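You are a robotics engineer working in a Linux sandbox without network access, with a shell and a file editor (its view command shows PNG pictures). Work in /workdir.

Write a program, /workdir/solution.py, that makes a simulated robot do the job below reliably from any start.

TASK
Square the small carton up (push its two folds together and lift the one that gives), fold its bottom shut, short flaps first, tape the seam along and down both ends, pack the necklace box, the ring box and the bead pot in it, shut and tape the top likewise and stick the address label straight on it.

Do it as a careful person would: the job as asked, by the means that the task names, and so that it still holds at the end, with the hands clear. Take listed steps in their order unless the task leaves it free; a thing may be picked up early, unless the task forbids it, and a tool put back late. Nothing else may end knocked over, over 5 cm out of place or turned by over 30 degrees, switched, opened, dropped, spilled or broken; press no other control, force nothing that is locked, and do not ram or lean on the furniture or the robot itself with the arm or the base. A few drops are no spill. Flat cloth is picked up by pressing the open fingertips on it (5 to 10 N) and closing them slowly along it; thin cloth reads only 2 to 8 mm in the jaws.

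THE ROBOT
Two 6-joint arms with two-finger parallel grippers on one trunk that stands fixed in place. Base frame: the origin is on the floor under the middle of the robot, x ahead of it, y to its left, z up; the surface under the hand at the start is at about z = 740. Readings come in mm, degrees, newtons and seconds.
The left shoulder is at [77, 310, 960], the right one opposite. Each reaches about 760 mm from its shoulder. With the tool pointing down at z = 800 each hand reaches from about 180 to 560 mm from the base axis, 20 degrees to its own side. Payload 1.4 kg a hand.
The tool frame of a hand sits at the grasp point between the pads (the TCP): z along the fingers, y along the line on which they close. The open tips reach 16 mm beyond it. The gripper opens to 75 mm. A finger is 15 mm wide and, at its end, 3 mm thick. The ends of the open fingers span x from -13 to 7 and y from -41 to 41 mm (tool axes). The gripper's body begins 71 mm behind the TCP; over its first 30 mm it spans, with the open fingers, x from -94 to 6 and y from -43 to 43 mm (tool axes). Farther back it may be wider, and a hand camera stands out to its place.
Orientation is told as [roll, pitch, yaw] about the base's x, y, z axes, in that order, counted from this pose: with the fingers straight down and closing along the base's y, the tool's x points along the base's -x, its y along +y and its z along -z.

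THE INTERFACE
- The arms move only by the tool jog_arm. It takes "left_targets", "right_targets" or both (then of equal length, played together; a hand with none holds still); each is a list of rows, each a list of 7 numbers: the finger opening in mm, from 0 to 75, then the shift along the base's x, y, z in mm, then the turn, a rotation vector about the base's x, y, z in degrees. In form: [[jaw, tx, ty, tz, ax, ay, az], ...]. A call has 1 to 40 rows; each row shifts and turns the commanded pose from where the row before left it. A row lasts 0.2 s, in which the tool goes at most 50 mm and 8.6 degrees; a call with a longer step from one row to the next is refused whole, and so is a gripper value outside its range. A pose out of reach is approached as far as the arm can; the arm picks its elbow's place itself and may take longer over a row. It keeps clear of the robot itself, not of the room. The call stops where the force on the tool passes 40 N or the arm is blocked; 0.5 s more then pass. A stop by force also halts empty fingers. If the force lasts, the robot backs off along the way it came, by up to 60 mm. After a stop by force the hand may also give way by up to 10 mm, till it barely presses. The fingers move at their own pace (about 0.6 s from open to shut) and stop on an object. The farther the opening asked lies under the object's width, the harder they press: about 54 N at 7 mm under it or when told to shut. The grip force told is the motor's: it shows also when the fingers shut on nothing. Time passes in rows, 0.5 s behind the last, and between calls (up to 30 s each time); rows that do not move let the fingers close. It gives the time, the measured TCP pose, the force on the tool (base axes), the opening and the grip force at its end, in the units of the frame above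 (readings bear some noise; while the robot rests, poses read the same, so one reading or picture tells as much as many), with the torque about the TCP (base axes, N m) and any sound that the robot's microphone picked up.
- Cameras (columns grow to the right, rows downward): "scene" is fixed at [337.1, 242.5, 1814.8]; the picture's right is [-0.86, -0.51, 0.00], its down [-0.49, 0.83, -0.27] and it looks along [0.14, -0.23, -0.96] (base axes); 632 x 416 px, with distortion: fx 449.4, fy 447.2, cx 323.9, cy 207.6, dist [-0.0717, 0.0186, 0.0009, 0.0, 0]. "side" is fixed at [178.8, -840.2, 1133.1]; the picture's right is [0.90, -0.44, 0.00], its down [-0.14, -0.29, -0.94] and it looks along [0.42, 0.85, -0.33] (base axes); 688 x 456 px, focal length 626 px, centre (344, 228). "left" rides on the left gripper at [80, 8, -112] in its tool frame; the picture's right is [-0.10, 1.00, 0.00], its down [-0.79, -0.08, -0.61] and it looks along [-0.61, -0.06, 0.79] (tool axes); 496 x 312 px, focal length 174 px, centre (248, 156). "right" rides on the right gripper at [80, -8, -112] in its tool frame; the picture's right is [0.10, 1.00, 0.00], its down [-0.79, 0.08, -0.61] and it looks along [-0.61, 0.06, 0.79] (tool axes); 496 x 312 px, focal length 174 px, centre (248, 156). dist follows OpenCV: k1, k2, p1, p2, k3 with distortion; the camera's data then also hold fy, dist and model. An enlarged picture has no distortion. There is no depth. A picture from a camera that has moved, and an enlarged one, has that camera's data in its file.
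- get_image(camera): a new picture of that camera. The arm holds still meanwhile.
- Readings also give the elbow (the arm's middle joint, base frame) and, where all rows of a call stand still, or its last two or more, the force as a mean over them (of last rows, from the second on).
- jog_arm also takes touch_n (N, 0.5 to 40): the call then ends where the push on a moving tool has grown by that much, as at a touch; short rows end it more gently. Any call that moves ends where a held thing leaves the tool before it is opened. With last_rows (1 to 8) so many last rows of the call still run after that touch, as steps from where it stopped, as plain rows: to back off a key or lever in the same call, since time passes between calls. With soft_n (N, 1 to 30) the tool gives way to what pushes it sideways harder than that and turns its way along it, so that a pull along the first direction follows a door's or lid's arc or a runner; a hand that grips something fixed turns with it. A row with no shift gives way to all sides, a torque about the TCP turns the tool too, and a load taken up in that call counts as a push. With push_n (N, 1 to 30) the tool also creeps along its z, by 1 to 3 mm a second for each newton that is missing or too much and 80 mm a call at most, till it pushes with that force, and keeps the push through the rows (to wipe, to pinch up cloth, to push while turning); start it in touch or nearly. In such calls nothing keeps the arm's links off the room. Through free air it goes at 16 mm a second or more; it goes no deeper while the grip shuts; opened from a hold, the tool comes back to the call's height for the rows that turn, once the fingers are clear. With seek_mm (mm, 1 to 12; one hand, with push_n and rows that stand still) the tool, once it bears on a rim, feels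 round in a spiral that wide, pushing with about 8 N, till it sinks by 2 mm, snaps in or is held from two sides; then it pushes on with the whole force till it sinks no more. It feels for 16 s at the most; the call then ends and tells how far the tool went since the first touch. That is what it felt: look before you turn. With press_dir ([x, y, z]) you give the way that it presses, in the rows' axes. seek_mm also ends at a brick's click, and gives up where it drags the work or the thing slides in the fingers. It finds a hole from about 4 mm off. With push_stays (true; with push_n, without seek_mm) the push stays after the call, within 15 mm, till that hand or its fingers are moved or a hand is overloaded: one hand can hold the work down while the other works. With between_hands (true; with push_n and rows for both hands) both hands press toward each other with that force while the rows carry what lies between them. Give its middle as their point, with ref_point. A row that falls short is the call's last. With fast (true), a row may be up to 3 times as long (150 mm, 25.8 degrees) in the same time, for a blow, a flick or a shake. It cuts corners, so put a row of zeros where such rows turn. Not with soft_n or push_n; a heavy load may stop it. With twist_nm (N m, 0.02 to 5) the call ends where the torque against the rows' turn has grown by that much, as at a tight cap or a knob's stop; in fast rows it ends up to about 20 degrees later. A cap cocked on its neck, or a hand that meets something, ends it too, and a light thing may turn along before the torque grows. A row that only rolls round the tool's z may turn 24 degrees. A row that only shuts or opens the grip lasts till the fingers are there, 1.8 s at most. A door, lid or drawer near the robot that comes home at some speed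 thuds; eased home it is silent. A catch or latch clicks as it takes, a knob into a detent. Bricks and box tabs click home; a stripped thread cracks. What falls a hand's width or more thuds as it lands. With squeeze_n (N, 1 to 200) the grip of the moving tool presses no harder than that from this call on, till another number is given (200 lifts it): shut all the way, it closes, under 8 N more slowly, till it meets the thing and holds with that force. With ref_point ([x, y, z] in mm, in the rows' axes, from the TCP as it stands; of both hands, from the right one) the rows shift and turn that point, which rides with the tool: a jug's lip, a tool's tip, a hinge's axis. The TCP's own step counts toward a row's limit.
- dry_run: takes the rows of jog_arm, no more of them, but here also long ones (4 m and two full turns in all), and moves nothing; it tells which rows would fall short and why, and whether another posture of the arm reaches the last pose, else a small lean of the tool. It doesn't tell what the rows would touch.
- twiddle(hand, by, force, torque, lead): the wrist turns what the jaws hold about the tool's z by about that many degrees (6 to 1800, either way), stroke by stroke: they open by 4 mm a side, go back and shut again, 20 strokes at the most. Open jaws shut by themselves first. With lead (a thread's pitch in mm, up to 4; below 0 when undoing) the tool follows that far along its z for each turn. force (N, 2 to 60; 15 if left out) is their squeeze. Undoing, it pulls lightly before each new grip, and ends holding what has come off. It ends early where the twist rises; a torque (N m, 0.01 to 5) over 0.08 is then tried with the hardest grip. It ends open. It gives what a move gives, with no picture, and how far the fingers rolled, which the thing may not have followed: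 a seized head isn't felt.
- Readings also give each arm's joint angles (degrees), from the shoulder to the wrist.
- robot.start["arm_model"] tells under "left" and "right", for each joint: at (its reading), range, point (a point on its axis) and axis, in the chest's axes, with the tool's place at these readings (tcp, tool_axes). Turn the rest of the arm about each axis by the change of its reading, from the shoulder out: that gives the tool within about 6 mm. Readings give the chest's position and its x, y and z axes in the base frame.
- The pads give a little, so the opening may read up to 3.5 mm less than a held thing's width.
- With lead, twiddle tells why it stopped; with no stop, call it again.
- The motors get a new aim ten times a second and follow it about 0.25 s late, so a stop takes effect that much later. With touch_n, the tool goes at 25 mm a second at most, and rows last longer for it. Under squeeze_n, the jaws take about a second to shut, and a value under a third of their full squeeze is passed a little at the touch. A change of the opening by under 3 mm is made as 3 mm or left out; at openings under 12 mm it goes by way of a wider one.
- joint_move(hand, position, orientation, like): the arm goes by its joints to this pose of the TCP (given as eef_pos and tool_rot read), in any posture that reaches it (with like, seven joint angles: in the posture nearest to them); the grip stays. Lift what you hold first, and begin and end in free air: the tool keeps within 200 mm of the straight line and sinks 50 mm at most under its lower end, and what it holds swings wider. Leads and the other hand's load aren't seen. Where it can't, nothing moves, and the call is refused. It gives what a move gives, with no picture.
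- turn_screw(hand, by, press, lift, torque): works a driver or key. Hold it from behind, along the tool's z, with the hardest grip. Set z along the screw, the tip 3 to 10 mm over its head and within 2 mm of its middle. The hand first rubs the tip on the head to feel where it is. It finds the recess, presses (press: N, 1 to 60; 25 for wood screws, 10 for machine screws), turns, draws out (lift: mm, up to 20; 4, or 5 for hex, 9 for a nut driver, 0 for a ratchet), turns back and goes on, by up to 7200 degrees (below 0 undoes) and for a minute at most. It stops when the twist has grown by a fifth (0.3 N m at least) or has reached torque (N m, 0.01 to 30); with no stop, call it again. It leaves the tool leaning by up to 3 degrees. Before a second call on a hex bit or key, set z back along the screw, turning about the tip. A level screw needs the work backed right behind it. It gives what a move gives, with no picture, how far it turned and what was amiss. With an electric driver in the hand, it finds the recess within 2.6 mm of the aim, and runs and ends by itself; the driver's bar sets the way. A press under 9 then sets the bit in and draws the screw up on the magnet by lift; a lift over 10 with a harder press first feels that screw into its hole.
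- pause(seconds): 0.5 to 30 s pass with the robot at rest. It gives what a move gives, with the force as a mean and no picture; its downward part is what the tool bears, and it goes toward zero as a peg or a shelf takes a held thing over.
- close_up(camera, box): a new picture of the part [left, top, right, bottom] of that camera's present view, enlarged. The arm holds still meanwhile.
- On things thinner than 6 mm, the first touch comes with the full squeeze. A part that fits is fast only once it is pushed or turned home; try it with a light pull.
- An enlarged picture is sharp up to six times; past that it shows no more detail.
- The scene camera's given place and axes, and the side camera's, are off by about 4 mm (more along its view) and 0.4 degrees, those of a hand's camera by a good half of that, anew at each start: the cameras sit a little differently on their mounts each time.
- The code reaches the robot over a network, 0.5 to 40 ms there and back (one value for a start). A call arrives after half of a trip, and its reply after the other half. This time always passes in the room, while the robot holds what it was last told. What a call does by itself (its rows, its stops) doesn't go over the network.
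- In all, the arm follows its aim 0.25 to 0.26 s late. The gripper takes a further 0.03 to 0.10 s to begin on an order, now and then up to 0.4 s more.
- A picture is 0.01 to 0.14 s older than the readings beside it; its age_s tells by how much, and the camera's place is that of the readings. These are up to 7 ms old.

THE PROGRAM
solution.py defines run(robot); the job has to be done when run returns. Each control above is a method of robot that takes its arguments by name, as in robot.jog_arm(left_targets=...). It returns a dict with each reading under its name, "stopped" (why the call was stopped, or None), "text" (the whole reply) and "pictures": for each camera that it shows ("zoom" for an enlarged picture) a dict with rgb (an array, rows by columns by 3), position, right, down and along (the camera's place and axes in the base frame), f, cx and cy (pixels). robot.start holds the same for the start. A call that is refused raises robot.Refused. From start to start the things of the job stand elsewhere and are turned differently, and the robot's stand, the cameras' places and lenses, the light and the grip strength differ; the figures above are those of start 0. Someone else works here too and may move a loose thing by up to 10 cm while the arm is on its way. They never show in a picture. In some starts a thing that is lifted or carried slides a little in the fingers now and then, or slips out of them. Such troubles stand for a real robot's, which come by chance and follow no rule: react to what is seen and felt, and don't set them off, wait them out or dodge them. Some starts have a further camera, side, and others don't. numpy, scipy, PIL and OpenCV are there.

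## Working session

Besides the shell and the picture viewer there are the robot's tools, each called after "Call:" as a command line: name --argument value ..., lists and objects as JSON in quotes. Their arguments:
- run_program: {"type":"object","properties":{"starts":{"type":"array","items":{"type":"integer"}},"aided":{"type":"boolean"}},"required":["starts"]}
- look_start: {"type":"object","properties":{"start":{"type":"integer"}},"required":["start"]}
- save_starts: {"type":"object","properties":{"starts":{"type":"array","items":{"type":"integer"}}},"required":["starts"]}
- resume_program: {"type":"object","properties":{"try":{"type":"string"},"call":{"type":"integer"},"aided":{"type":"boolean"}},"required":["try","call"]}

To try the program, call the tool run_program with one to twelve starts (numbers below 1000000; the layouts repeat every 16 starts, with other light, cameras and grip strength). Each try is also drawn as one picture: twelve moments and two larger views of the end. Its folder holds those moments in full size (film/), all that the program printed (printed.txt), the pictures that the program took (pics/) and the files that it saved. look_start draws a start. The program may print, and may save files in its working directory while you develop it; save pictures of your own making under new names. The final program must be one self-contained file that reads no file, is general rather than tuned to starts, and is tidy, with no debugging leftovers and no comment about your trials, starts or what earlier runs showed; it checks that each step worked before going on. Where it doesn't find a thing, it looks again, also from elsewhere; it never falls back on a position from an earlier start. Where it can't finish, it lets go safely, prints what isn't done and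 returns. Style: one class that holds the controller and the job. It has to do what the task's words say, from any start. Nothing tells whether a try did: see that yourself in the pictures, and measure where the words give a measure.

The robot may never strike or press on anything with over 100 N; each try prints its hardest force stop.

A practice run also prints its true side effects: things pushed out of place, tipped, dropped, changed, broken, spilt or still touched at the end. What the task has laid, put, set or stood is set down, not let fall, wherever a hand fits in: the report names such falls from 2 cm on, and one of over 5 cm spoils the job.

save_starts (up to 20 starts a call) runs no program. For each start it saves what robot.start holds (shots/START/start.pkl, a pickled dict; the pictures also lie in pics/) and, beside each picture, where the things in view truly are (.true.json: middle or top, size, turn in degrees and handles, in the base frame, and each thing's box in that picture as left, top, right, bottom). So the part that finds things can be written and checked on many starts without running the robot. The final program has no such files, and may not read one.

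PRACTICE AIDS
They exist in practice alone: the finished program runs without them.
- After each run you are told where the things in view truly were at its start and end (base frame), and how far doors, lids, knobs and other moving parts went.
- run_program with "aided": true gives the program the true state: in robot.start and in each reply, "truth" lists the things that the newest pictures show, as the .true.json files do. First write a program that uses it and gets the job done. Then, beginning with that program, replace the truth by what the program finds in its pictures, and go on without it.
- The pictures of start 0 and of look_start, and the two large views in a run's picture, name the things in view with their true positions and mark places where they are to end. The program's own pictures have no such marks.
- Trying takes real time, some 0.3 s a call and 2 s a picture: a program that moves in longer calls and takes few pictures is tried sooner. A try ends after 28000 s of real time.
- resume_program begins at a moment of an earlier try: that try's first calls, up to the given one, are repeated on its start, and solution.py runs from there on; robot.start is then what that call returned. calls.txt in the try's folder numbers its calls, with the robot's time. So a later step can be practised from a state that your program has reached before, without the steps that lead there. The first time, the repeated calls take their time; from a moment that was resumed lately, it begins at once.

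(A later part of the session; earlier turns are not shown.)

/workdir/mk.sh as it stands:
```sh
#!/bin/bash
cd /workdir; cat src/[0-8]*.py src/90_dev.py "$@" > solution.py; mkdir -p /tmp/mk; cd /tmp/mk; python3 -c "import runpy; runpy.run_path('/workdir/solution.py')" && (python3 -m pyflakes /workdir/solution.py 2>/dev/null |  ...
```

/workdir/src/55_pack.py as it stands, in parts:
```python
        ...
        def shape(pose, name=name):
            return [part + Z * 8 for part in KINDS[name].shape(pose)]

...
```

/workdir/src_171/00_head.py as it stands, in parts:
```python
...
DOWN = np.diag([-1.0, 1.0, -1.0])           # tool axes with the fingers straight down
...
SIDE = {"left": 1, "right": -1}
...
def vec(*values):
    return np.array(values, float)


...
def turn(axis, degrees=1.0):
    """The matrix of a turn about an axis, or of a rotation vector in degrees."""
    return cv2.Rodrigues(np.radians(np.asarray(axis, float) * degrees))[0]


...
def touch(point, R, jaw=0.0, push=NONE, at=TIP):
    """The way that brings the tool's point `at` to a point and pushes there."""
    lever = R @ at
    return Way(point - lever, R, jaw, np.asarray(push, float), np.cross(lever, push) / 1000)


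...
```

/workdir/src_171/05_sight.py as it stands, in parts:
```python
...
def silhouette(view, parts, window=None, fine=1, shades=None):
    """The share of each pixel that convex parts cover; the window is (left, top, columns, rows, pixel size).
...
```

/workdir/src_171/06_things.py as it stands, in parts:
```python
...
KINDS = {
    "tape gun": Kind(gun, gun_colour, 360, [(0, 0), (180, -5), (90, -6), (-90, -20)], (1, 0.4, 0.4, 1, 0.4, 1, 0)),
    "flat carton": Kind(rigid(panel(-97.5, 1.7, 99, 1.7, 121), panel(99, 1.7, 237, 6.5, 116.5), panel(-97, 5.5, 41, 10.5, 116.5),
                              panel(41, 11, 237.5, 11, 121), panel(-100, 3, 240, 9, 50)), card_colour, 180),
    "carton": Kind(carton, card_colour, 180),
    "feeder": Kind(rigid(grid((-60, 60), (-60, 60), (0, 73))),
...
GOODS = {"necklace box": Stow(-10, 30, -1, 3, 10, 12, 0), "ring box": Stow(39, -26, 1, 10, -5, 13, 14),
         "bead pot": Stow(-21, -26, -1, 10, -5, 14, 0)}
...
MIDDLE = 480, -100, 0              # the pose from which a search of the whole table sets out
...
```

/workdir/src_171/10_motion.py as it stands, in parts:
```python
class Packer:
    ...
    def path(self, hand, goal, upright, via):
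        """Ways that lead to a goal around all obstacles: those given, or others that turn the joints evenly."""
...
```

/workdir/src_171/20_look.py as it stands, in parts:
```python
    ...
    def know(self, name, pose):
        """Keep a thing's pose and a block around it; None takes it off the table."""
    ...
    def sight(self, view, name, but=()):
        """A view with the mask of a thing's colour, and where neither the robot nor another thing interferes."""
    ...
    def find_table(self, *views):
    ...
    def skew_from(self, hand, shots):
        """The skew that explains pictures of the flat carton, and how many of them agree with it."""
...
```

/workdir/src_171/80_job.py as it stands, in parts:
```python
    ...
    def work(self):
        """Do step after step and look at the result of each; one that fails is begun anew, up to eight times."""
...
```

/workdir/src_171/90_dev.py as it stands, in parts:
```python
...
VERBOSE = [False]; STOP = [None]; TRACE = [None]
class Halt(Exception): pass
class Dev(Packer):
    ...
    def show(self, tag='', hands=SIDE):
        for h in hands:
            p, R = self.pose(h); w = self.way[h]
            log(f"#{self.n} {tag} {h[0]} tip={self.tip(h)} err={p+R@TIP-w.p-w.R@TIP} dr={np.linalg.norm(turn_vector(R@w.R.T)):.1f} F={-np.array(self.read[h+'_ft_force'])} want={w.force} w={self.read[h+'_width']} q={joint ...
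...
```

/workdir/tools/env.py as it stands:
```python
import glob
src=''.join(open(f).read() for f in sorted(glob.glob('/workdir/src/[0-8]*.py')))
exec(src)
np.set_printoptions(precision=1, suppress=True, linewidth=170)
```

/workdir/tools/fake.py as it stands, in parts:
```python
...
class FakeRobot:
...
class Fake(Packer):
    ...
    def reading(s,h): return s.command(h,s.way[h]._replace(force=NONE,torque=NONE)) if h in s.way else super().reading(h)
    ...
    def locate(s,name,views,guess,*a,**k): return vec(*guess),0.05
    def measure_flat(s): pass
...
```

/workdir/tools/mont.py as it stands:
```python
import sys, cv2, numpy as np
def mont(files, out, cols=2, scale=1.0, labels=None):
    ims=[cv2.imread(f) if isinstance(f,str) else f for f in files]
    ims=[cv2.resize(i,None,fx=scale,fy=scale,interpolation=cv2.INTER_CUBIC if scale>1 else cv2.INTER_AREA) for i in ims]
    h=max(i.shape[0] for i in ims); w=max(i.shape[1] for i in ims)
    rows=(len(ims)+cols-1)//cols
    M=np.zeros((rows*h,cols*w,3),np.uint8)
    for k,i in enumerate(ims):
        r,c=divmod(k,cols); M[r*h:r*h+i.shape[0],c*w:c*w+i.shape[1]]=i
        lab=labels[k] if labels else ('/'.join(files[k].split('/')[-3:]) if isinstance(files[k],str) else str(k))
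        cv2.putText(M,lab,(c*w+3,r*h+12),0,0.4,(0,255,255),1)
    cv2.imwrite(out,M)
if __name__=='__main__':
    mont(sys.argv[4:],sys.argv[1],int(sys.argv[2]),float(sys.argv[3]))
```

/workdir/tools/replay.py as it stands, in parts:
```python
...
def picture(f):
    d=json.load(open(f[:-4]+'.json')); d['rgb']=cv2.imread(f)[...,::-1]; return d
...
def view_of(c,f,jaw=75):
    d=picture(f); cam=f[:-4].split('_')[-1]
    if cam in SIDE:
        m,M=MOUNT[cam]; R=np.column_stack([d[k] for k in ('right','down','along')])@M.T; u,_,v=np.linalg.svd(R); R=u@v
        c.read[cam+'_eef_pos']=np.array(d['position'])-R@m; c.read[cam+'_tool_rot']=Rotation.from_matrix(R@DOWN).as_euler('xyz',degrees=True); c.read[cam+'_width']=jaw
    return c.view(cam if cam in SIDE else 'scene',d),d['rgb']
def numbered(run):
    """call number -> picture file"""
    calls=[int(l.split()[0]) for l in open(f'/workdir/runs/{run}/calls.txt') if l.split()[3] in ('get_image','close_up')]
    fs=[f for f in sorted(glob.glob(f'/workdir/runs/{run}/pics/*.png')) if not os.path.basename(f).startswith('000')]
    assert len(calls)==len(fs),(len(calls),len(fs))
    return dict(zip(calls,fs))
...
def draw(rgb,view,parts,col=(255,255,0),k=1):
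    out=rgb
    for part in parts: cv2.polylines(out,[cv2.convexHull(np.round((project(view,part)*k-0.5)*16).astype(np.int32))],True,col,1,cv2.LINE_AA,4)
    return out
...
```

View /tmp/m.png

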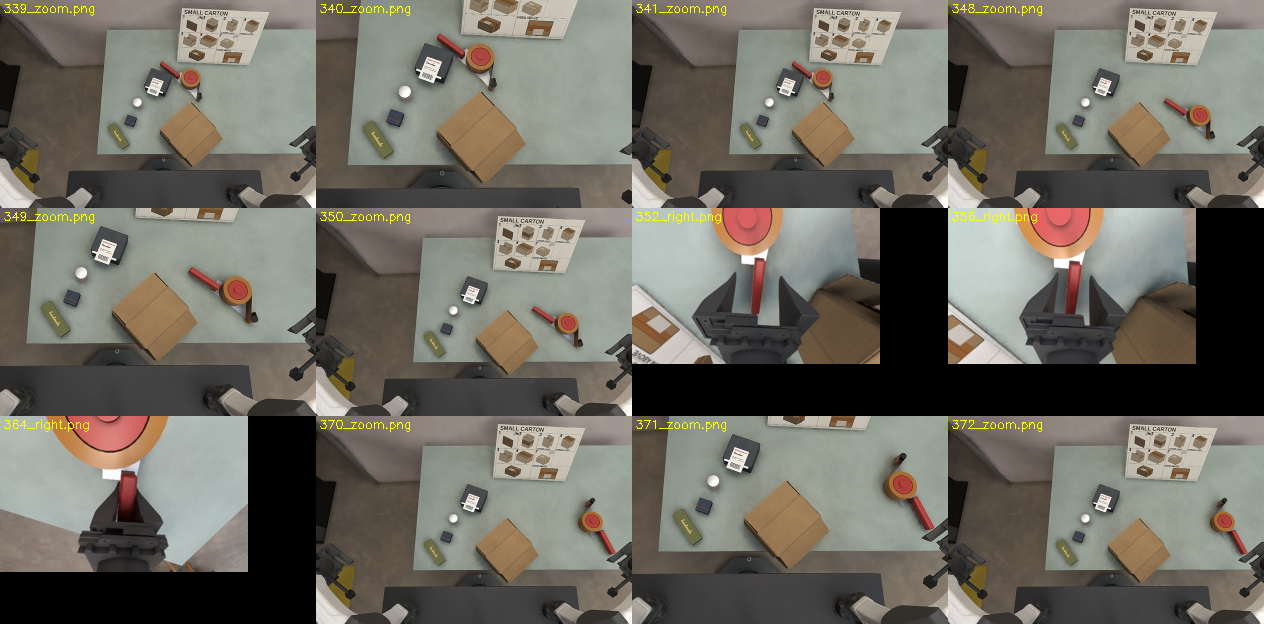

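```bash
cd /workdir && cat tools/fake.py | cut -c1-220 && cat lg.sh && cat > dev/a.py <<'EOF'
STOP[0]='trouble'
def main(c,n):
    VERBOSE[0]=True
    ns=c.next_step
    def nxt():
        s=ns()
        if s[0].startswith('stand'): raise Halt()
        return s
    c.next_step=nxt
    c.work()
EOF
./mk.sh dev/a.py
```

```text
exec(open('/workdir/tools/env.py').read())
import traceback, pickle, json, time
log=lambda *a:print(*a) if 'via' in str(a[0]) else None
class FakeRobot:
    class Refused(Exception): pass
    def __init__(s,n):
        s.start=pickle.load(open(f'/workdir/shots/{n}/start.pkl','rb')); s.r={k:v for k,v in s.start.items() if k!='pictures'}; s.n=0; s.rows=0
    def jog_arm(s,left_targets=None,right_targets=None,**kw):
        s.n+=1
        for h,rows in (('left',left_targets),('right',right_targets)):
            if rows is None: continue
            assert 1<=len(rows)<=40
            p=np.array(s.r[h+'_eef_pos'],float); R=Rotation.from_euler('xyz',s.r[h+'_tool_rot'],degrees=True).as_matrix()
            for r in rows:
                assert norm(vec(*r[1:4]))<=50 and norm(vec(*r[4:]))<=8.6 and 0<=r[0]<=75,r
                p=p+r[1:4]; R=turn(r[4:])@R
            s.r[h+'_eef_pos']=p; s.r[h+'_tool_rot']=Rotation.from_matrix(R).as_euler('xyz',degrees=True); s.r[h+'_width']=max(rows[-1][0],getattr(s,'thick',0))
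        s.rows+=len(left_targets or right_targets)
        return dict(s.r,text='',stopped=None)
class Fake(Packer):
    def __init__(s,n):
        super().__init__(FakeRobot(n)); d=json.load(open(f'/workdir/shots/{n}/pics/000_scene.true.json')); s.T={t['name']:t for t in (d if isinstance(d,list) else d['things'])}
        for cam in ('side','left','right'):
            try: d=json.load(open(f'/workdir/shots/{n}/pics/000_{cam}.true.json'))
            except Exception: continue
            for t in (d if isinstance(d,list) else d['things']): s.T.setdefault(t['name'],t)
        s.top=np.array([[250,-800],[1000,-800],[1000,560],[250,560]],np.float32)
        P=lambda k:(*s.T[k]['centre'][:2],s.T[k]['yaw'])
        for k,name in (('red tape gun','tape gun'),('small carton','flat carton'),*[(g,g) for g in GOODS]):
            if k in s.T: s.know(name,(*P(k),*KINDS[name].rests[0]))
            elif name=='tape gun': s.know(name,(520,-520,5,0,0))
            elif name=='flat carton': s.know(name,{8:(475,-180,-90),11:(419,-271,-63)}.get(n%16,(450,-150,-90)))
            else: pass
        x,y,yaw=P('address label'); s.label=(x,y,yaw); s.know('feeder',(*(vec(x,y,0)-38*level(yaw-90))[:2],yaw)); s.gun_home=s.poses.get('tape gun'); s.least=99
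    def trace(s,*a): pass
    def anchor(s,h): s.adrift.discard(h)
    def reading(s,h): return s.command(h,s.way[h]._replace(force=NONE,torque=NONE)) if h in s.way else super().reading(h)
    trace_label=note_tape=confirm=follow_gun=trace
    def survey(s):
        s.find_label(); s.surveyed=True; sweep=grid(np.linspace(-106,106,9),np.linspace(-75,150,8),(50,)); s.rolling=max(ROLLING,key=lambda place:min(s.gap(placed([sweep],*place)[0],FIXED),45))
    def measure(s):
        if 'flat carton' in s.poses: s.know('flat carton',None)
    def packed_in(s,name,felt=False): s.packed[name]=NONE; return True
    def find_label(s): s.know("label",(*s.label[:2],s.label[2]+90)); return vec(*s.label[:2],815),s.label[2]+90
    def label_stuck(s): return True
    def sight(s,*a): pass
    def next_step(s):
        r=super().next_step()
        if r: s.robot.thick=22 if 'tape' in r[0] and 'slide' not in r[0] else 0 if 'pack' in r[0] or 'square' in r[0] else 2; s.steps=getattr(s,'steps',[])+[r[0]]
        return r
    def look(s,c): return View(*[0]*8)
    def overview(s,*a): return View(*[0]*8)
    def locate(s,name,views,guess,*a,**k): return vec(*guess),0.05
    def measure_flat(s): pass
    def hunt(s,*a,**k): pass
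    def tip(s,h,at=TIP):
        p=super().tip(h,at)
        if at is NIB:
            l=s.tip('left'); return l+unit(p-l)*(337 if p[2]<800 else 320)
        return p
    def pick(s,hand,name,plan):
        s.robot.thick=21 if name=='tape gun' else size_of(name,s.poses[name])[1]-1; r=super().pick(hand,name,plan); s.robot.thick=22*(name=='tape gun'); return r
    def move(s,left=None,right=None,**kw):
        for h,ws in (('left',left),('right',right)):
            for w in ([] if ws is None else [ws] if isinstance(ws,Way) else ws):
                q=s.joints(h,w); sl=leeway(h,q); s.least=min(s.least,sl)
                fn=[f.name for f in traceback.extract_stack()]
                if 'travel' in fn: continue
                name=[n for n in fn if n not in ('move','go','settle','dab','run','let_go')][-1]+('T' if s.seams else '')+h[0]
                d=s.__dict__.setdefault('stat',{}).setdefault(name,[99,99,'',0,0,0]); c1,c0=s.command(h,w),s.command(h,w._replace(force=NONE,torque=NONE)); d[4]=max(d[4],round(norm(turn_vector(c1[1]@c0[1].T)))); d[5]=np.
                d[0]=min(d[0],round(sl))
                pts=s.hand_points(h,*w[:3]); skip={'lift_gun':['tape gun'],'lay_gun':['tape gun'],'take_label':['label','feeder']}.get(name[:-1].rstrip('T'),[])
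                for t in s.things:
                    if t in FIXED and t not in skip or t in GOODS and name[:4] not in ('pick','set_'):
                        g=s.gap(pts,[t])
                        if g<d[1]: d[1]=round(g); d[2]=t
        return super().move(left,right,**kw)
class _U(pickle.Unpickler):
    def persistent_load(self, n): return globals()[n]
def restored(name,n=2):
    c=Fake(n); d,kw=_U(open(f'/workdir/ck/{name}.pkl','rb')).load(); c.__dict__.update(d); c.robot.r=dict(c.read); return c

fit=lambda s,sh,g,sp:(vec(*g),0,0)
sample=lambda v,i,p:np.tile(vec(0,0,1,1,1,0,0),(len(p),1))
#!/bin/bash
# lg.sh run [exclude-regex]
cd /workdir; for r in runs/$1_start*; do echo "== $r"; grep -v 't#' $r/log.txt | grep -vE "^confirm [0-9]{1,2}$|heard: rip$|${2:-^zzz}" | awk '/IK#/{if(!(($1) in s)){s[$1]=1;print};next}{print}' | cut -c1-190; done
built
```

Call:
run_program --starts '[130,137]'

```text
start 130: the program ran to its end; ended at 174 s after 94 calls; force stops 0; side effects: none; picture: runs/172_start130/film.png
truly, at the start (base frame, mm): small carton middle [438.0, -122.0, 742.0], turned -90.0 degrees; necklace box middle [497.0, 101.0, 753.0], turned 110.0 degrees; small carton inside top [394.0, -122.0, 813.0], turned -90.0 degrees; ring box middle [560.0, 265.0, 758.0], turned 19.0 degrees; bead pot middle [370.0, 194.0, 767.0], turned -110.0 degrees; address label middle [660.0, 131.0, 815.0], turned -120.0 degrees; small carton front bottom flap middle [352.0, -122.0, 742.0], turned to 0.0 degrees (shut 90.0, open 0.0); small carton left bottom flap middle [356.0, -91.0, 748.0], turned to 0.0 degrees (shut 90.0, open 0.0); small carton back bottom flap middle [351.0, -261.0, 751.0], turned to 0.0 degrees (shut 90.0, open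 0.0); small carton left wall middle [439.0, -92.0, 748.0], turned to 2.0 degrees (shut 90.0, open 0.0); small carton back wall middle [437.0, -262.0, 751.0], turned to 178.0 degrees (shut 90.0, open 0.0); small carton front top flap middle [525.0, -123.0, 742.0], turned to 0.0 degrees (shut 90.0, open 0.0); small carton left top flap middle [521.0, -93.0, 748.0], turned to 0.0 degrees (shut 90.0, open 0.0); small carton back top flap middle [524.0, -263.0, 751.0], turned to 0.0 degrees (shut 90.0, open 0.0); red tape gun middle [549.0, -513.0, 769.0], turned 5.0 degrees
truly, at the end (base frame, mm): small carton middle [442.0, -118.0, 742.0], turned -81.0 degrees; necklace box middle [499.0, 139.0, 753.0], turned 155.0 degrees; small carton inside top [398.0, -125.0, 813.0], turned -81.0 degrees; ring box middle [560.0, 265.0, 758.0], turned 19.0 degrees; bead pot middle [370.0, 194.0, 767.0], turned -110.0 degrees; address label middle [660.0, 131.0, 815.0], turned -120.0 degrees; red tape gun middle [552.0, -561.0, 769.0], turned 32.0 degrees; small carton back bottom flap middle [361.0, -158.0, 883.0], turned to 0.0 degrees (shut 90.0, open 0.0)
truly, parts that move: small carton front bottom flap turns from 90 (shut) to 0 (open) degrees: 0 at the start, 0 to 0.4 on the way, 0.4 at the end; small carton left bottom flap turns from 90 (shut) to 0 (open) degrees: 0 at the start, 0 to 0 on the way, 0 at the end; small carton back bottom flap turns from 90 (shut) to 0 (open) degrees: 0 at the start, 0 to 0 on the way, 0 at the end; small carton left wall turns from 90 (shut) to 0 (open) degrees: 2 at the start, 2 to 135 on the way, 79 at the end; small carton back wall turns from 90 (shut) to 0 (open) degrees: 178 at the start, 45 to 178 on the way, 101 at the end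; small carton front top flap turns from 90 (shut) to 0 (open) degrees: 0 at the start, 0 to 0 on the way, 0 at the end; small carton left top flap turns from 90 (shut) to 0 (open) degrees: 0 at the start, 0 to 0 on the way, 0 at the end; small carton back top flap turns from 90 (shut) to 0 (open) degrees: 0 at the start, 0 to 0 on the way, 0 at the end

start 137: the program ran to its end; ended at 152 s after 70 calls; force stops 0; side effects: none; picture: runs/172_start137/film.png
truly, at the start (base frame, mm): small carton middle [432.0, -261.0, 742.0], turned -61.0 degrees; necklace box middle [372.0, 102.0, 753.0], turned 171.0 degrees; small carton inside top [393.0, -283.0, 813.0], turned -61.0 degrees; ring box middle [407.0, -34.0, 758.0], turned -20.0 degrees; bead pot middle [523.0, -90.0, 767.0], turned 96.0 degrees; address label middle [583.0, 46.0, 815.0], turned -111.0 degrees; small carton front bottom flap middle [356.0, -303.0, 742.0], turned to 0.0 degrees (shut 90.0, open 0.0); small carton left bottom flap middle [345.0, -275.0, 748.0], turned to 0.0 degrees (shut 90.0, open 0.0); small carton back bottom flap middle [424.0, -425.0, 751.0], turned to 0.0 degrees (shut 90.0, open 0.0); small carton left wall middle [417.0, -235.0, 748.0], turned to 2.0 degrees (shut 90.0, open 0.0); small carton back wall middle [500.0, -383.0, 751.0], turned to 178.0 degrees (shut 90.0, open 0.0); small carton right bottom flap middle [442.0, -450.0, 744.0], turned to -0.0 degrees (shut 90.0, open 0.0); small carton left top flap middle [489.0, -195.0, 748.0], turned to 0.0 degrees (shut 90.0, open 0.0); small carton front top flap middle [507.0, -219.0, 742.0], turned to 0.0 degrees (shut 90.0, open 0.0); small carton back top flap middle [575.0, -341.0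, 751.0], turned to 0.0 degrees (shut 90.0, open 0.0); red tape gun middle [448.0, -613.0, 769.0], turned 5.0 degrees
truly, at the end (base frame, mm): small carton middle [432.0, -261.0, 742.0], turned -61.0 degrees; necklace box middle [372.0, 102.0, 753.0], turned 171.0 degrees; small carton inside top [393.0, -283.0, 813.0], turned -61.0 degrees; ring box middle [407.0, -34.0, 758.0], turned -20.0 degrees; bead pot middle [523.0, -90.0, 767.0], turned 96.0 degrees; address label middle [583.0, 46.0, 815.0], turned -111.0 degrees; small carton back bottom flap middle [424.0, -425.0, 751.0], turned to 0.0 degrees (shut 90.0, open 0.0); small carton right bottom flap middle [442.0, -450.0, 744.0], turned to -0.0 degrees (shut 90.0, open 0.0); red tape gun middle [448.0, -613.0, 769.0], turned 5.0 degrees; small carton front bottom flap middle [356.0, -303.0, 742.0], turned to 0.0 degrees (shut 90.0, open 0.0); small carton left bottom flap middle [345.0, -275.0, 748.0], turned to 0.0 degrees (shut 90.0, open 0.0); small carton back wall middle [500.0, -383.0, 751.0], turned to 178.0 degrees (shut 90.0, open 0.0); small carton left wall middle [417.0, -235.0, 748.0], turned to 2.0 degrees (shut 90.0, open 0.0)
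truly, parts that move: small carton front bottom flap turns from 90 (shut) to 0 (open) degrees: 0 at the start, 0 to 0 on the way, 0 at the end; small carton left bottom flap turns from 90 (shut) to 0 (open) degrees: 0 at the start, 0 to 0 on the way, 0 at the end; small carton back bottom flap turns from 90 (shut) to 0 (open) degrees: 0 at the start, 0 to 0 on the way, 0 at the end; small carton left wall turns from 90 (shut) to 0 (open) degrees: 2 at the start, 2 to 2 on the way, 2 at the end; small carton back wall turns from 90 (shut) to 0 (open) degrees: 178 at the start, 178 to 178 on the way, 178 at the end; small carton right bottom flap turns from 90 (shut) to 0 (open) degrees: -0 at the start, -0 to -0 on the way, -0 at the end; small carton left top flap turns from 90 (shut) to 0 (open) degrees: 0 at the start, 0 to 0 on the way, 0 at the end; small carton front top flap turns from 90 (shut) to 0 (open) degrees: 0 at the start, 0 to 0 on the way, 0 at the end
```

```bash
cd /workdir && cat runs/172_start130/printed.txt; tail -32 runs/172_start130/log.txt | cut -c1-200; echo ======; tail -12 runs/172_start137/log.txt | cut -c1-200; echo; awk '$1>=66 && $1<=110' runs/171_start130/calls.txt | awk '{printf "%s:%s:%s ", $1,$2,substr($4,1,5)}' | fold -w 220; echo;  awk '$1>=66' runs/172_start130/calls.txt | awk '{printf "%s:%s:%s ", $1,$2,substr($4,1,5)}' | fold -w 220
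```

```text
#71  l tip=[498.5 138.2 763.8] err=[-1.5 -1.8  2.8] dr=0.6 F=[ 1.7 -0.7 -0.3] want=[0. 0. 0.] w=43.0 q=[20. 49. 81. 35. 87. -4.]
#72  l tip=[499.1 138.5 757.8] err=[-0.9 -1.5  2.8] dr=0.5 F=[-1.4  0.7  0.5] want=[0. 0. 0.] w=43.0 q=[20. 50. 81. 34. 87. -4.]
#73  l tip=[499.8 139.4 755. ] err=[-1.1 -2.2  2.8] dr=0.5 F=[0.2 0.2 0.4] want=[0. 0. 0.] w=43.0 q=[19. 50. 81. 33. 87. -4.]
#74  l tip=[497.1 141.4 743.6] err=[-3.8 -0.1 -0.6] dr=0.7 F=[ 2.1 -1.1 -0.3] want=[ 0.  0. -1.] w=43.0 q=[19. 51. 82. 32. 87. -5.]
#75  l tip=[501.  140.2 746.6] err=[ 0.1 -1.4  2.5] dr=0.2 F=[1.1 0.4 0.6] want=[0. 0. 0.] w=60.1 q=[19. 51. 82. 32. 87. -5.]
#76  l tip=[500.2 140.2 810.9] err=[-0.7 -1.3 -3.3] dr=0.4 F=[-1.   0.7  0.7] want=[0. 0. 0.] w=60.1 q=[19. 45. 77. 43. 87. -4.]
#77  l tip=[233. 541. 990.] err=[3. 1. 0.] dr=0.4 F=[-1.8 -0.  -1.4] want=[0. 0. 0.] w=75.1 q=[-54.  -4. 103.  61.  87.  -3.]
#79  r tip=[ 429.7 -353.7  807.6] err=[-0.7 -0.6  1.7] dr=0.4 F=[ 3.2 -3.2 -0.3] want=[0. 0. 0.] w=74.9 q=[-20.  35.  98.  48.  54. -61.]
#80  l tip=[420.5  -7.5 804.9] err=[-1.3  1.9  3.1] dr=0.3 F=[ 0.9  0.2 -0.6] want=[0. 0. 0.] w=0.0 q=[26. 47. 84. 33. 58. 31.]
confirm 0
#82  l tip=[423.5  -8.9 754.5] err=[1.7 0.4 4.7] dr=0.4 F=[ 0.4 -1.2 -0.7] want=[0. 0. 0.] w=0.0 q=[26. 53. 85. 25. 58. 31.]
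#82  r tip=[ 430.  -356.3  766.1] err=[-0.4  0.3  2.2] dr=0.3 F=[ 2.9 -1.  -0.6] want=[0. 0. 0.] w=74.9 q=[-20.  40. 100.  41.  54. -62.]
#83  l tip=[419.2  -3.4 740. ] err=[-2.6  6.  -1.8] dr=1.9 F=[ 1.7 -1.6 -5.5] want=[ 0.  0. -6.] w=0.0 q=[26. 55. 85. 25. 59. 30.]
#83  r tip=[ 426.4 -356.8  755.3] err=[-4.1 -0.1 -0.6] dr=0.8 F=[-1.6  1.3 -3. ] want=[ 0.   0.  -2.5] w=74.7 q=[-21.  42. 100.  40.  54. -62.]
#84  l tip=[417.9  -5.9 742. ] err=[-4.   3.5  0.2] dr=1.2 F=[ 0.8 -8.  -6.4] want=[-0. -7. -6.] w=0.0 q=[26. 55. 86. 24. 58. 31.]
#84  r tip=[ 418.3 -320.6  779. ] err=[-12.3  11.2  -1.9] dr=3.9 F=[-0.8  8.6  0.5] want=[-1.2  9.9 -1. ] w=75.1 q=[-17.  37. 103.  42.  51. -58.]
flat 337.23
#85  l tip=[416.9  -9.2 743.2] err=[-5.   0.1  1.4] dr=1.0 F=[  2.  -18.9  -7.2] want=[ -0.1 -18.4  -6. ] w=0.0 q=[26. 55. 86. 24. 57. 31.]
#85  r tip=[ 415.3 -314.9  786.3] err=[-15.3  16.7   2.4] dr=5.2 F=[-1.7 18.6 -2.3] want=[-2.7 22.7 -2.4] w=75.1 q=[-16.  37. 102.  44.  51. -58.]
#86  l tip=[418.   -5.9 741.9] err=[-3.9  3.5  0.1] dr=1.4 F=[-0.1 -7.6 -7.6] want=[-0. -7. -6.] w=0.0 q=[26. 55. 85. 24. 58. 31.]
#86  r tip=[ 427.2 -290.2  839.7] err=[-3.7  4.5  1.8] dr=1.6 F=[ 0.6  6.9 -2.9] want=[-1.1  7.9 -1. ] w=75.1 q=[-11.  28. 101.  47.  53. -52.]
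span 23 319.71
#87  l tip=[418.3  -4.6 741.6] err=[-3.6  5.2  0.3] dr=1.6 F=[ 2.  -4.7 -7.5] want=[-0. -4. -6.] w=0.0 q=[22. 55. 93. 11. 46. 32.]
#87  r tip=[ 430.8 -164.1  875.9] err=[-1.  -1.4  1.7] dr=0.8 F=[ 0.8  1.1 -3.4] want=[-0.5  1.9 -7. ] w=75.1 q=[  9.  21. 104.  38.  58. -27.]
#88  l tip=[422.5  95.5 900.1] err=[-0.1  1.3 -1.2] dr=0.4 F=[-0.4  0.3  1.6] want=[0. 0. 0.] w=0.0 q=[ 9. 34. 89. 48. 42. 14.]
#89  r tip=[ 425.2 -113.7  835.5] err=[-7.  -4.9 -2.4] dr=1.5 F=[ 0.5 -0.7 -6. ] want=[ 0.  0. -7.] w=75.1 q=[ 16.  26. 107.  27.  60. -19.]
#90  r tip=[ 431.4 -250.4  932.4] err=[ 0.2 -0.6 -3.5] dr=0.6 F=[ 1.4 -0.7  0.9] want=[0. 0. 0.] w=74.9 q=[ -5.  20.  91.  60.  54. -43.]
#91  r tip=[ 232.1 -540.2  990.5] err=[ 2.1 -0.2  0.5] dr=0.5 F=[ 0.5 -1.3  1. ] want=[0. 0. 0.] w=74.9 q=[-56.  -5. 103.  61.  87.  -5.]
#92  l tip=[233.2 541.6 990.8] err=[3.2 1.6 0.8] dr=0.4 F=[0.1 0.5 1. ] want=[0. 0. 0.] w=74.9 q=[-54.  -3. 102.  62.  87.  -3.]
   m#93 0.02 [ 441 -132  -80   90    7    0    0    0    0    0]  wall None bot None None None None top None None None None
STEP #94 173s stand the carton with its bottom up
END cpu 15.79
======
#51  r tip=[ 300.7 -223.1  943.4] err=[-1.1  2.  -1.1] dr=0.6 F=[0.7 1.5 1.6] want=[0. 0. 0.] w=74.9 q=[ 37. -26. 136.  52. 130.  99.]
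#53  r tip=[ 226.9 -537.4  989.2] err=[-3.1  2.6 -0.8] dr=0.3 F=[ 0.6 -0.5  0.2] want=[0. 0. 0.] w=74.9 q=[-55.  -6. 105.  61.  88.  -5.]
#55  r tip=[ 337.8 -387.1  907.3] err=[-0.2 -1.9 -0.3] dr=0.5 F=[-1.9  1.1 -0.2] want=[0. 0. 0.] w=74.9 q=[-33. -15. 138.  36.  51. -94.]
#57  r tip=[ 346.9 -268.2  839.7] err=[ 0.5  0.6 -0.4] dr=0.6 F=[-0.7  0.5  0.9] want=[0. 0. 0.] w=74.9 q=[ 33.  -4. 164. -14. 121. -87.]
#59  r tip=[ 430.8 -414.4  933.1] err=[-0.5  1.  -0.4] dr=0.6 F=[ 3.1 -2.8  0.8] want=[0. 0. 0.] w=74.9 q=[-29.  35.  70.  75.  64.   0.]
#61  r tip=[ 316.7 -133.3  886.2] err=[-0.6  1.5  0.7] dr=0.4 F=[ 0.2 -0.   0.5] want=[0. 0. 0.] w=74.9 q=[ 60.  40.  96.  73. 141.   2.]
#63  r tip=[ 341.  -374.9  829.9] err=[-1.1  2.1 -2.1] dr=0.9 F=[-0.9  0.3  0.7] want=[0. 0. 0.] w=74.9 q=[-46.   7. 159. -20.  47.  53.]
#65  r tip=[ 273.4 -310.1  940.6] err=[ 0.8  1.5 -1.1] dr=0.5 F=[0.2 1.5 0.1] want=[0. 0. 0.] w=74.9 q=[-27. -62. 157.  44.  75.  92.]
#67  r tip=[ 301.8 -222.   943.5] err=[ 0.1  3.  -1. ] dr=0.5 F=[-0.6  1.8  1.7] want=[0. 0. 0.] w=74.9 q=[ 37. -26. 136.  51. 130.  99.]
#69  r tip=[ 229.4 -540.1  990.6] err=[-0.6 -0.1  0.6] dr=0.4 F=[-0.2 -1.5 -0.7] want=[0. 0. 0.] w=74.9 q=[-55.  -5. 104.  61.  88.  -5.]
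TROUBLE #70 the right arm can't be calibrated ['survey:993', 'calibrate:1049']
END cpu 20.94

66:116.8:jog_a 67:117.7:jog_a 68:118.7:jog_a 69:118.7:get_i 70:120.1:jog_a 71:123.2:jog_a 72:124.1:jog_a 73:126.5:jog_a 74:127.4:jog_a 75:128.4:jog_a 76:129.3:jog_a 77:130.6:jog_a 78:131.9:jog_a 79:132.8:jog_a 80:137.1:j
og_a 81:137.1:close 82:141.2:jog_a 83:146.3:jog_a 84:146.3:close 85:147.7:jog_a 86:149.8:jog_a 87:153.7:jog_a 88:155.7:jog_a 89:157.6:jog_a 90:161.3:jog_a 91:163.7:jog_a 92:165.2:jog_a 93:166.5:jog_a 94:168.9:jog_a 95:17
0.2:jog_a 96:171.5:jog_a 97:175.3:jog_a 98:176.0:joint 99:180.7:jog_a 100:181.5:joint 101:181.5:close 102:181.9:close 103:182.1:close 104:185.1:jog_a 105:185.1:get_i 106:188.8:jog_a 107:193.4:jog_a 108:193.4:close 109:19
5.8:jog_a 110:198.0:jog_a 
66:116.5:jog_a 67:116.5:get_i 68:117.9:jog_a 69:121.0:jog_a 70:121.8:jog_a 71:124.2:jog_a 72:125.1:jog_a 73:126.0:jog_a 74:127.2:jog_a 75:128.5:jog_a 76:129.4:jog_a 77:133.7:jog_a 78:133.7:close 79:137.7:jog_a 80:142.7:j
og_a 81:142.8:close 82:144.1:jog_a 83:146.3:jog_a 84:150.2:jog_a 85:152.2:jog_a 86:154.1:jog_a 87:158.2:jog_a 88:160.0:jog_a 89:162.1:jog_a 90:166.0:jog_a 91:169.4:jog_a 92:173.3:jog_a 93:173.3:close 94:173.8:close 
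```

```bash
cd /workdir && grep -h -B3 "TROUBLE.*bend_over" runs/1[0-9][0-9]_*/log.txt | cut -c1-260 | tail -50; grep -l "TROUBLE.*bend_over" runs/1[0-9][0-9]_*/log.txt; grep -l "can't be calibrated" runs/*/log.txt; cat tools/replay.py
```

```text
flat 337.76
span 23 322.56
   !#77 stopped in row 8 (right hand): the force on the tool passed its limit at 40 N (the readings are from after the stop); the commanded pose is now the measured one
TROUBLE #77 an arm was stopped (stopped in row 8 (right hand): the force on the tool passed its limit at 40 N (the readings are from after the stop); the commanded pose is now the measured one) ['square_up:1167', 'bend_over:1183', 'move:1866', 'move:519', 'pla
--
flat 338.6
span 23 322.96
   !#96 stopped in row 7 (right hand): the force on the tool passed its limit at 40 N (the readings are from after the stop); the commanded pose is now the measured one
TROUBLE #96 an arm was stopped (stopped in row 7 (right hand): the force on the tool passed its limit at 40 N (the readings are from after the stop); the commanded pose is now the measured one) ['square_up:1167', 'bend_over:1183', 'move:1866', 'move:519', 'pla
--
flat 337.46
span 23 321.55
   !#115 stopped in row 7 (right hand): the force on the tool passed its limit at 40 N (the readings are from after the stop); the commanded pose is now the measured one
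TROUBLE #115 an arm was stopped (stopped in row 7 (right hand): the force on the tool passed its limit at 40 N (the readings are from after the stop); the commanded pose is now the measured one) ['square_up:1247', 'bend_over:1265', 'go:589', 'move:2097', 'move
--
flat 337.28
span 23 322.18
   !#114 stopped in row 17 (right hand): the force on the tool passed its limit at 40 N (the readings are from after the stop); the commanded pose is now the measured one
TROUBLE #114 an arm was stopped (stopped in row 17 (right hand): the force on the tool passed its limit at 40 N (the readings are from after the stop); the commanded pose is now the measured one) ['square_up:1247', 'bend_over:1263', 'move:2097', 'move:586', 'p
--
flat 334.33
span 23 319.34
   !#139 stopped in row 16 (right hand): the force on the tool passed its limit at 40 N (the readings are from after the stop); the commanded pose is now the measured one
TROUBLE #139 an arm was stopped (stopped in row 16 (right hand): the force on the tool passed its limit at 40 N (the readings are from after the stop); the commanded pose is now the measured one) ['square_up:1306', 'bend_over:1322', 'move:2195', 'move:605', 'p
runs/112_start53/log.txt
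runs/112_start58/log.txt
runs/153_start102/log.txt
runs/153_start91/log.txt
runs/166_start115/log.txt
runs/172_start137/log.txt
exec(open('/workdir/tools/fake.py').read().split('class Fake(')[0])
import glob, os
class _U(pickle.Unpickler):
    def persistent_load(self, n): return globals()[n]
_S=pickle.load(open('/workdir/shots/0/start.pkl','rb'))
def _mount(h):
    c=Packer(FakeRobot(0)); p,R=c.reading(h); pic=_S['pictures'][h]
    return R.T@(np.array(pic['position'])-p), R.T@np.column_stack([pic[k] for k in ('right','down','along')])
MOUNT={h:_mount(h) for h in SIDE}
def picture(f):
    d=json.load(open(f[:-4]+'.json')); d['rgb']=cv2.imread(f)[...,::-1]; return d
def state(ck):
    c=Packer(FakeRobot(0)); d,kw=_U(open(f'/workdir/ck/{ck}.pkl','rb')).load(); c.__dict__.update(d); return c
def view_of(c,f,jaw=75):
    d=picture(f); cam=f[:-4].split('_')[-1]
    if cam in SIDE:
        m,M=MOUNT[cam]; R=np.column_stack([d[k] for k in ('right','down','along')])@M.T; u,_,v=np.linalg.svd(R); R=u@v
        c.read[cam+'_eef_pos']=np.array(d['position'])-R@m; c.read[cam+'_tool_rot']=Rotation.from_matrix(R@DOWN).as_euler('xyz',degrees=True); c.read[cam+'_width']=jaw
    return c.view(cam if cam in SIDE else 'scene',d),d['rgb']
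def numbered(run):
    """call number -> picture file"""
    calls=[int(l.split()[0]) for l in open(f'/workdir/runs/{run}/calls.txt') if l.split()[3] in ('get_image','close_up')]
    fs=[f for f in sorted(glob.glob(f'/workdir/runs/{run}/pics/*.png')) if not os.path.basename(f).startswith('000')]
    assert len(calls)==len(fs),(len(calls),len(fs))
    return dict(zip(calls,fs))
def cks(run): return sorted(int(f.split('_')[-1][:-4]) for f in glob.glob(f"/workdir/ck/{run.replace('start','')}_*.pkl"))
def before(run,n): return state(f"{run.replace('start','')}_{max(k for k in cks(run) if k<n)}")
def draw(rgb,view,parts,col=(255,255,0),k=1):
    out=rgb
    for part in parts: cv2.polylines(out,[cv2.convexHull(np.round((project(view,part)*k-0.5)*16).astype(np.int32))],True,col,1,cv2.LINE_AA,4)
    return out
def show(sight):
    v,m,kn=sight; return (np.dstack([m*kn,m*kn,m*kn+0.4*~kn])*255).clip(0,255).astype(np.uint8)
import sys; sys.path.insert(0,'/workdir/tools')
from mont import mont
_state=state
def state(ck):
    c=_state(ck); g=c.poses.get('tape gun')
    if g is not None and len(g)==3: c.know('tape gun',(*g,0,0))
    if c.gun_home is not None and len(c.gun_home)==3: c.gun_home=vec(*c.gun_home,0,0)
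    return c
```

```bash
cd /workdir && cat > dev/c1.py <<'EOF'
exec(open('/workdir/tools/replay.py').read())
run='172_start137'; N=numbered(run); print({k:os.path.basename(v) for k,v in N.items()})
fs=[f for k,f in N.items() if f.endswith('right.png')][:7]
os.system('python3 tools/mont.py /tmp/m.png 4 0.6 '+' '.join(fs+[N[6]] if 6 in N else fs))
EOF
python3 dev/c1.py; grep -v "^#" runs/172_start137/log.txt | head
```

```text
{5: '006_zoom.png', 6: '007_zoom.png', 8: '010_left.png', 10: '012_left.png', 12: '015_left.png', 14: '018_left.png', 16: '020_left.png', 18: '022_left.png', 20: '025_left.png', 22: '028_zoom.png', 24: '031_right.png', 26: '033_right.png', 28: '036_right.png', 30: '039_right.png', 32: '042_right.png', 34: '044_right.png', 36: '046_right.png', 38: '049_zoom.png', 40: '052_right.png', 42: '054_right.png', 44: '057_right.png', 46: '060_right.png', 48: '063_right.png', 50: '065_right.png', 52: '067_right.png', 54: '070_zoom.png', 56: '073_right.png', 58: '075_right.png', 60: '078_right.png', 62: '080_right.png', 64: '083_right.png', 66: '085_right.png', 68: '087_right.png', 70: '090_zoom.png'}
STEP #0 0s find all things
TROUBLE #70 the right arm can't be calibrated ['survey:993', 'calibrate:1049']
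END cpu 20.94
```

View /tmp/m.png

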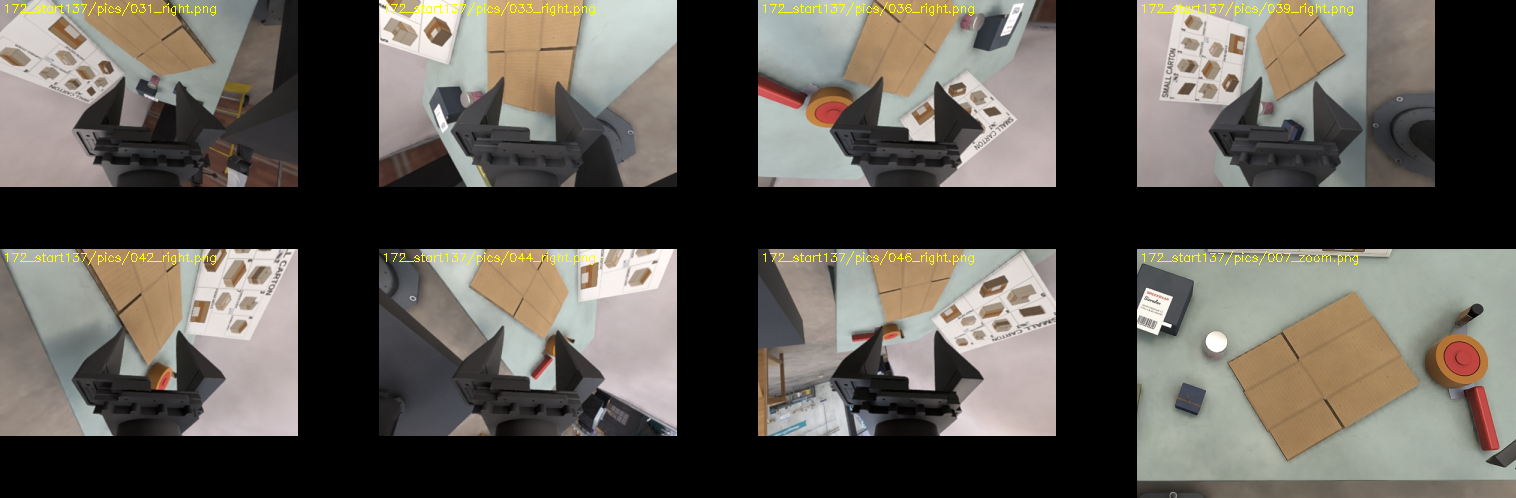

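```bash
cd /workdir && cat > dev/c2.py <<'EOF'
exec(open('/workdir/tools/replay.py').read())
import sys
def setup(run):
    N=numbered(run); c=Packer(FakeRobot(0)); ks=sorted(N)
    c.scene=picture(f'/workdir/runs/{run}/pics/000_scene.png')
    for h in SIDE:
        s=SIDE[h]; w=touch(vec(230,540*s,990),turn(Z,50*s)@turn(Y,-20)@DOWN,75); c.read[h+'_eef_pos']=w.p; c.read[h+'_tool_rot']=Rotation.from_matrix(w.R@DOWN).as_euler('xyz',degrees=True)
    view,_=view_of(c,N[ks[0]]); c.find_table(view)
    for name in ("tape gun","flat carton","feeder",*GOODS):
        pose,m=c.locate(name,[view],(*MIDDLE,*KINDS[name].rests[0]),1500)
        if m<0.4: c.know(name,pose)
    v,_=view_of(c,N[ks[1]]); c.overview=lambda *a:v; c.measure_flat()
    return c,N
def shots_of(c,N,hand,k=0):
    keep=dict(c.read); out=[]
    for f in [f for f in N.values() if f.endswith(hand+'.png')][7*k:7*k+7]:
        v,rgb=view_of(c,f); out.append((v,c.reading(hand)))
    c.read=keep; return out
if __name__=='__main__':
    _fit=fit
    def fit(*a,**k):
        r=_fit(*a,**k)
        if len(r[0])==6: print('   ',r[0].round(1),round(r[2],3))
        return r
    np.set_printoptions(precision=1,suppress=True,linewidth=200)
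    for run in sys.argv[1:]:
        c,N=setup(run); print(run,c.poses['flat carton'])
        for hand in ('right',):
            print(hand,c.skew_from(hand,shots_of(c,N,hand)))
EOF
head -3 tools/env.py; grep -n "^fit=\|^sample=" tools/fake.py; python3 dev/c2.py 172_start137 171_start137
```

```text
import glob
src=''.join(open(f).read() for f in sorted(glob.glob('/workdir/src/[0-8]*.py')))
exec(src)
83:fit=lambda s,sh,g,sp:(vec(*g),0,0)
84:sample=lambda v,i,p:np.tile(vec(0,0,1,1,1,0,0),(len(p),1))
172_start137 [ 426.4 -259.2  -60.9]
    [-18.1  -3.   -7.7   3.6   0.3  -1.1] 0.07
    [-223.     4.7  -73.4    2.1  -51.5    7.8] 1.0
    [-3.3  2.4  6.2  1.4  1.7 -0.8] 0.004
    [-121.2  -50.4 -171.8  -15.1  -47.5  -27.1] 1.0
    [-61.4 -31.7  -8.5  -2.  -24.3 -32.2] 1.016
    [-296.1 -139.2 -308.2   27.9  -56.3   14.6] 1.031
    [-28.5  13.9  -1.5 -19.8 -16.1 -10.4] 1.0
    [-5.6 -4.7 -4.2  1.2 -0.7 -0.3] 0.07
    [-143.6  -23.8 -164.4   22.2  -50.2   -5.1] 1.0
    [ 3.2  0.2  1.7 -0.3  0.5  0.6] 0.005
    [-140.8  204.6 -130.6  -14.6  -32.2  -15.2] 0.999
    [-33.2 -64.1 -18.  -13.8  -8.8 -25.3] 1.005
    [-320.    57.6   63.9    2.9  -26.9    2.1] 0.993
    [-40.8 -29.8 -31.6  -8.8 -23.7 -21.9] 1.0
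    [-7.8 -6.8 -2.8  1.8 -0.4 -0.6] 0.068
    [-166.7  -44.9  -10.4   17.8  -17.8    8.6] 1.0
    [ 1.   0.   1.1  0.   0.2 -0. ] 0.005
    [-183.   138.    84.8   -3.1   -9.6   -0.8] 0.999
    [-35.5 -50.2  20.4 -14.4 -12.  -24.5] 1.019
    [-191.2   24.4  184.4    2.3   -5.6   -4.1] 1.003
    [-131.8  -18.9   29.2    2.9  -19.4   -8.4] 1.0
right (array([-0. , -0. , -0. ,  1.5, -0.3,  0.9, -2.5,  0.6,  0.8,  0.1,  0.1, -0.3]), 1)
171_start137 [ 426.4 -259.2  -60.9]
    [-12.9  -6.   -8.8   3.9   0.6  -0.6] 0.026
    [  0.2 -88.2  52.8 -20.  -33.6 -33.3] 1.0
    [-3.7  1.1  6.   1.6  1.8 -0.6] 0.005
    [-182.2  109.8   66.4   -4.5  -14.2   -2.2] 0.931
    [-84.2 -29.  -33.3  14.  -18.6  -1.1] 0.592
    [-196.9  -47.2  107.3   12.8  -11.1   -4.1] 0.831
    [-129.1  -10.    82.2   12.   -16.8  -14.1] 0.811
    [-4.9 -4.5 -3.3  1.3 -0.2 -0.8] 0.027
    [ 74.  113.2 -56.3  14.6 -11.3  23.3] 1.0
    [ 2.7  0.6 -0.2 -0.1  0.4  0.1] 0.006
    [-101.    64.9   50.2   -3.1   -8.8   -0.9] 0.829
    [-51.8 -24.4  -8.5   5.  -12.   -1.8] 0.574
    [-85.1  16.6  93.6   0.9  -3.1  -4.3] 0.725
    [-56.8   0.3  53.5   2.7  -8.1  -7.1] 0.742
    [-2.2 -6.4 -3.6  1.3 -0.3 -0.2] 0.024
    [-200.4  -12.6   75.6    7.6  -16.3   -7.6] 1.0
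    [ 1.8  0.5 -1.  -0.2  0.2  0.6] 0.006
    [-58.4  52.7  31.1  -3.6  -5.9  -1.5] 0.754
    [-33.9 -12.4   6.3   1.8  -6.7  -1.9] 0.556
    [-51.1  26.6  41.9  -1.5  -2.7  -3. ] 0.649
    [-27.8   2.1  28.1  -1.1  -4.7  -4.7] 0.676
right (array([ 0.1,  0. ,  0.1,  1.2, -1.1,  1.4, -7.8, -4.8,  0.2, -0. ,  0.6, -0.4]), 2)
```

```bash
cd /workdir && cat > dev/c3.py <<'EOF'
__name__='x'; exec(open('/workdir/dev/c2.py').read())
c,N=setup(sys.argv[1]); ims=[]
for v,r in shots_of(c,N,'right'):
    s=c.sight(v,'flat carton'); im=np.ascontiguousarray(show(s)); parts=KINDS['flat carton'].shape(c.poses['flat carton']); draw(im,v,parts,(255,0,0)); ims.append(im)
    cov=silhouette(v,parts)>0.99; m=cov&v.free
    print([round(float(np.median(ch[m])),3) for ch in (v.red,v.yellow,v.light)], np.round(c.tints['right'],3))
ims.append(ims[0]*0)
cv2.imwrite('/tmp/m.png',cv2.resize(np.vstack([np.hstack(ims[:4]),np.hstack(ims[4:8])])[...,::-1],None,fx=0.7,fy=0.7))
EOF
python3 dev/c3.py 172_start137; grep -c right.png <(ls runs/171_start137/pics | awk -F_ '$1<110')
```

```text
[0.157, 0.221, -0.077] [0.1 0.2 5. ]
[0.011, 0.024, -0.062] [0.1 0.2 5. ]
[0.252, 0.269, -0.13] [0.1 0.2 5. ]
[0.083, 0.136, -0.058] [0.1 0.2 5. ]
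[0.09, 0.147, -0.075] [0.1 0.2 5. ]
[0.087, 0.141, 0.014] [0.1 0.2 5. ]
[0.085, 0.14, -0.026] [0.1 0.2 5. ]
20
```

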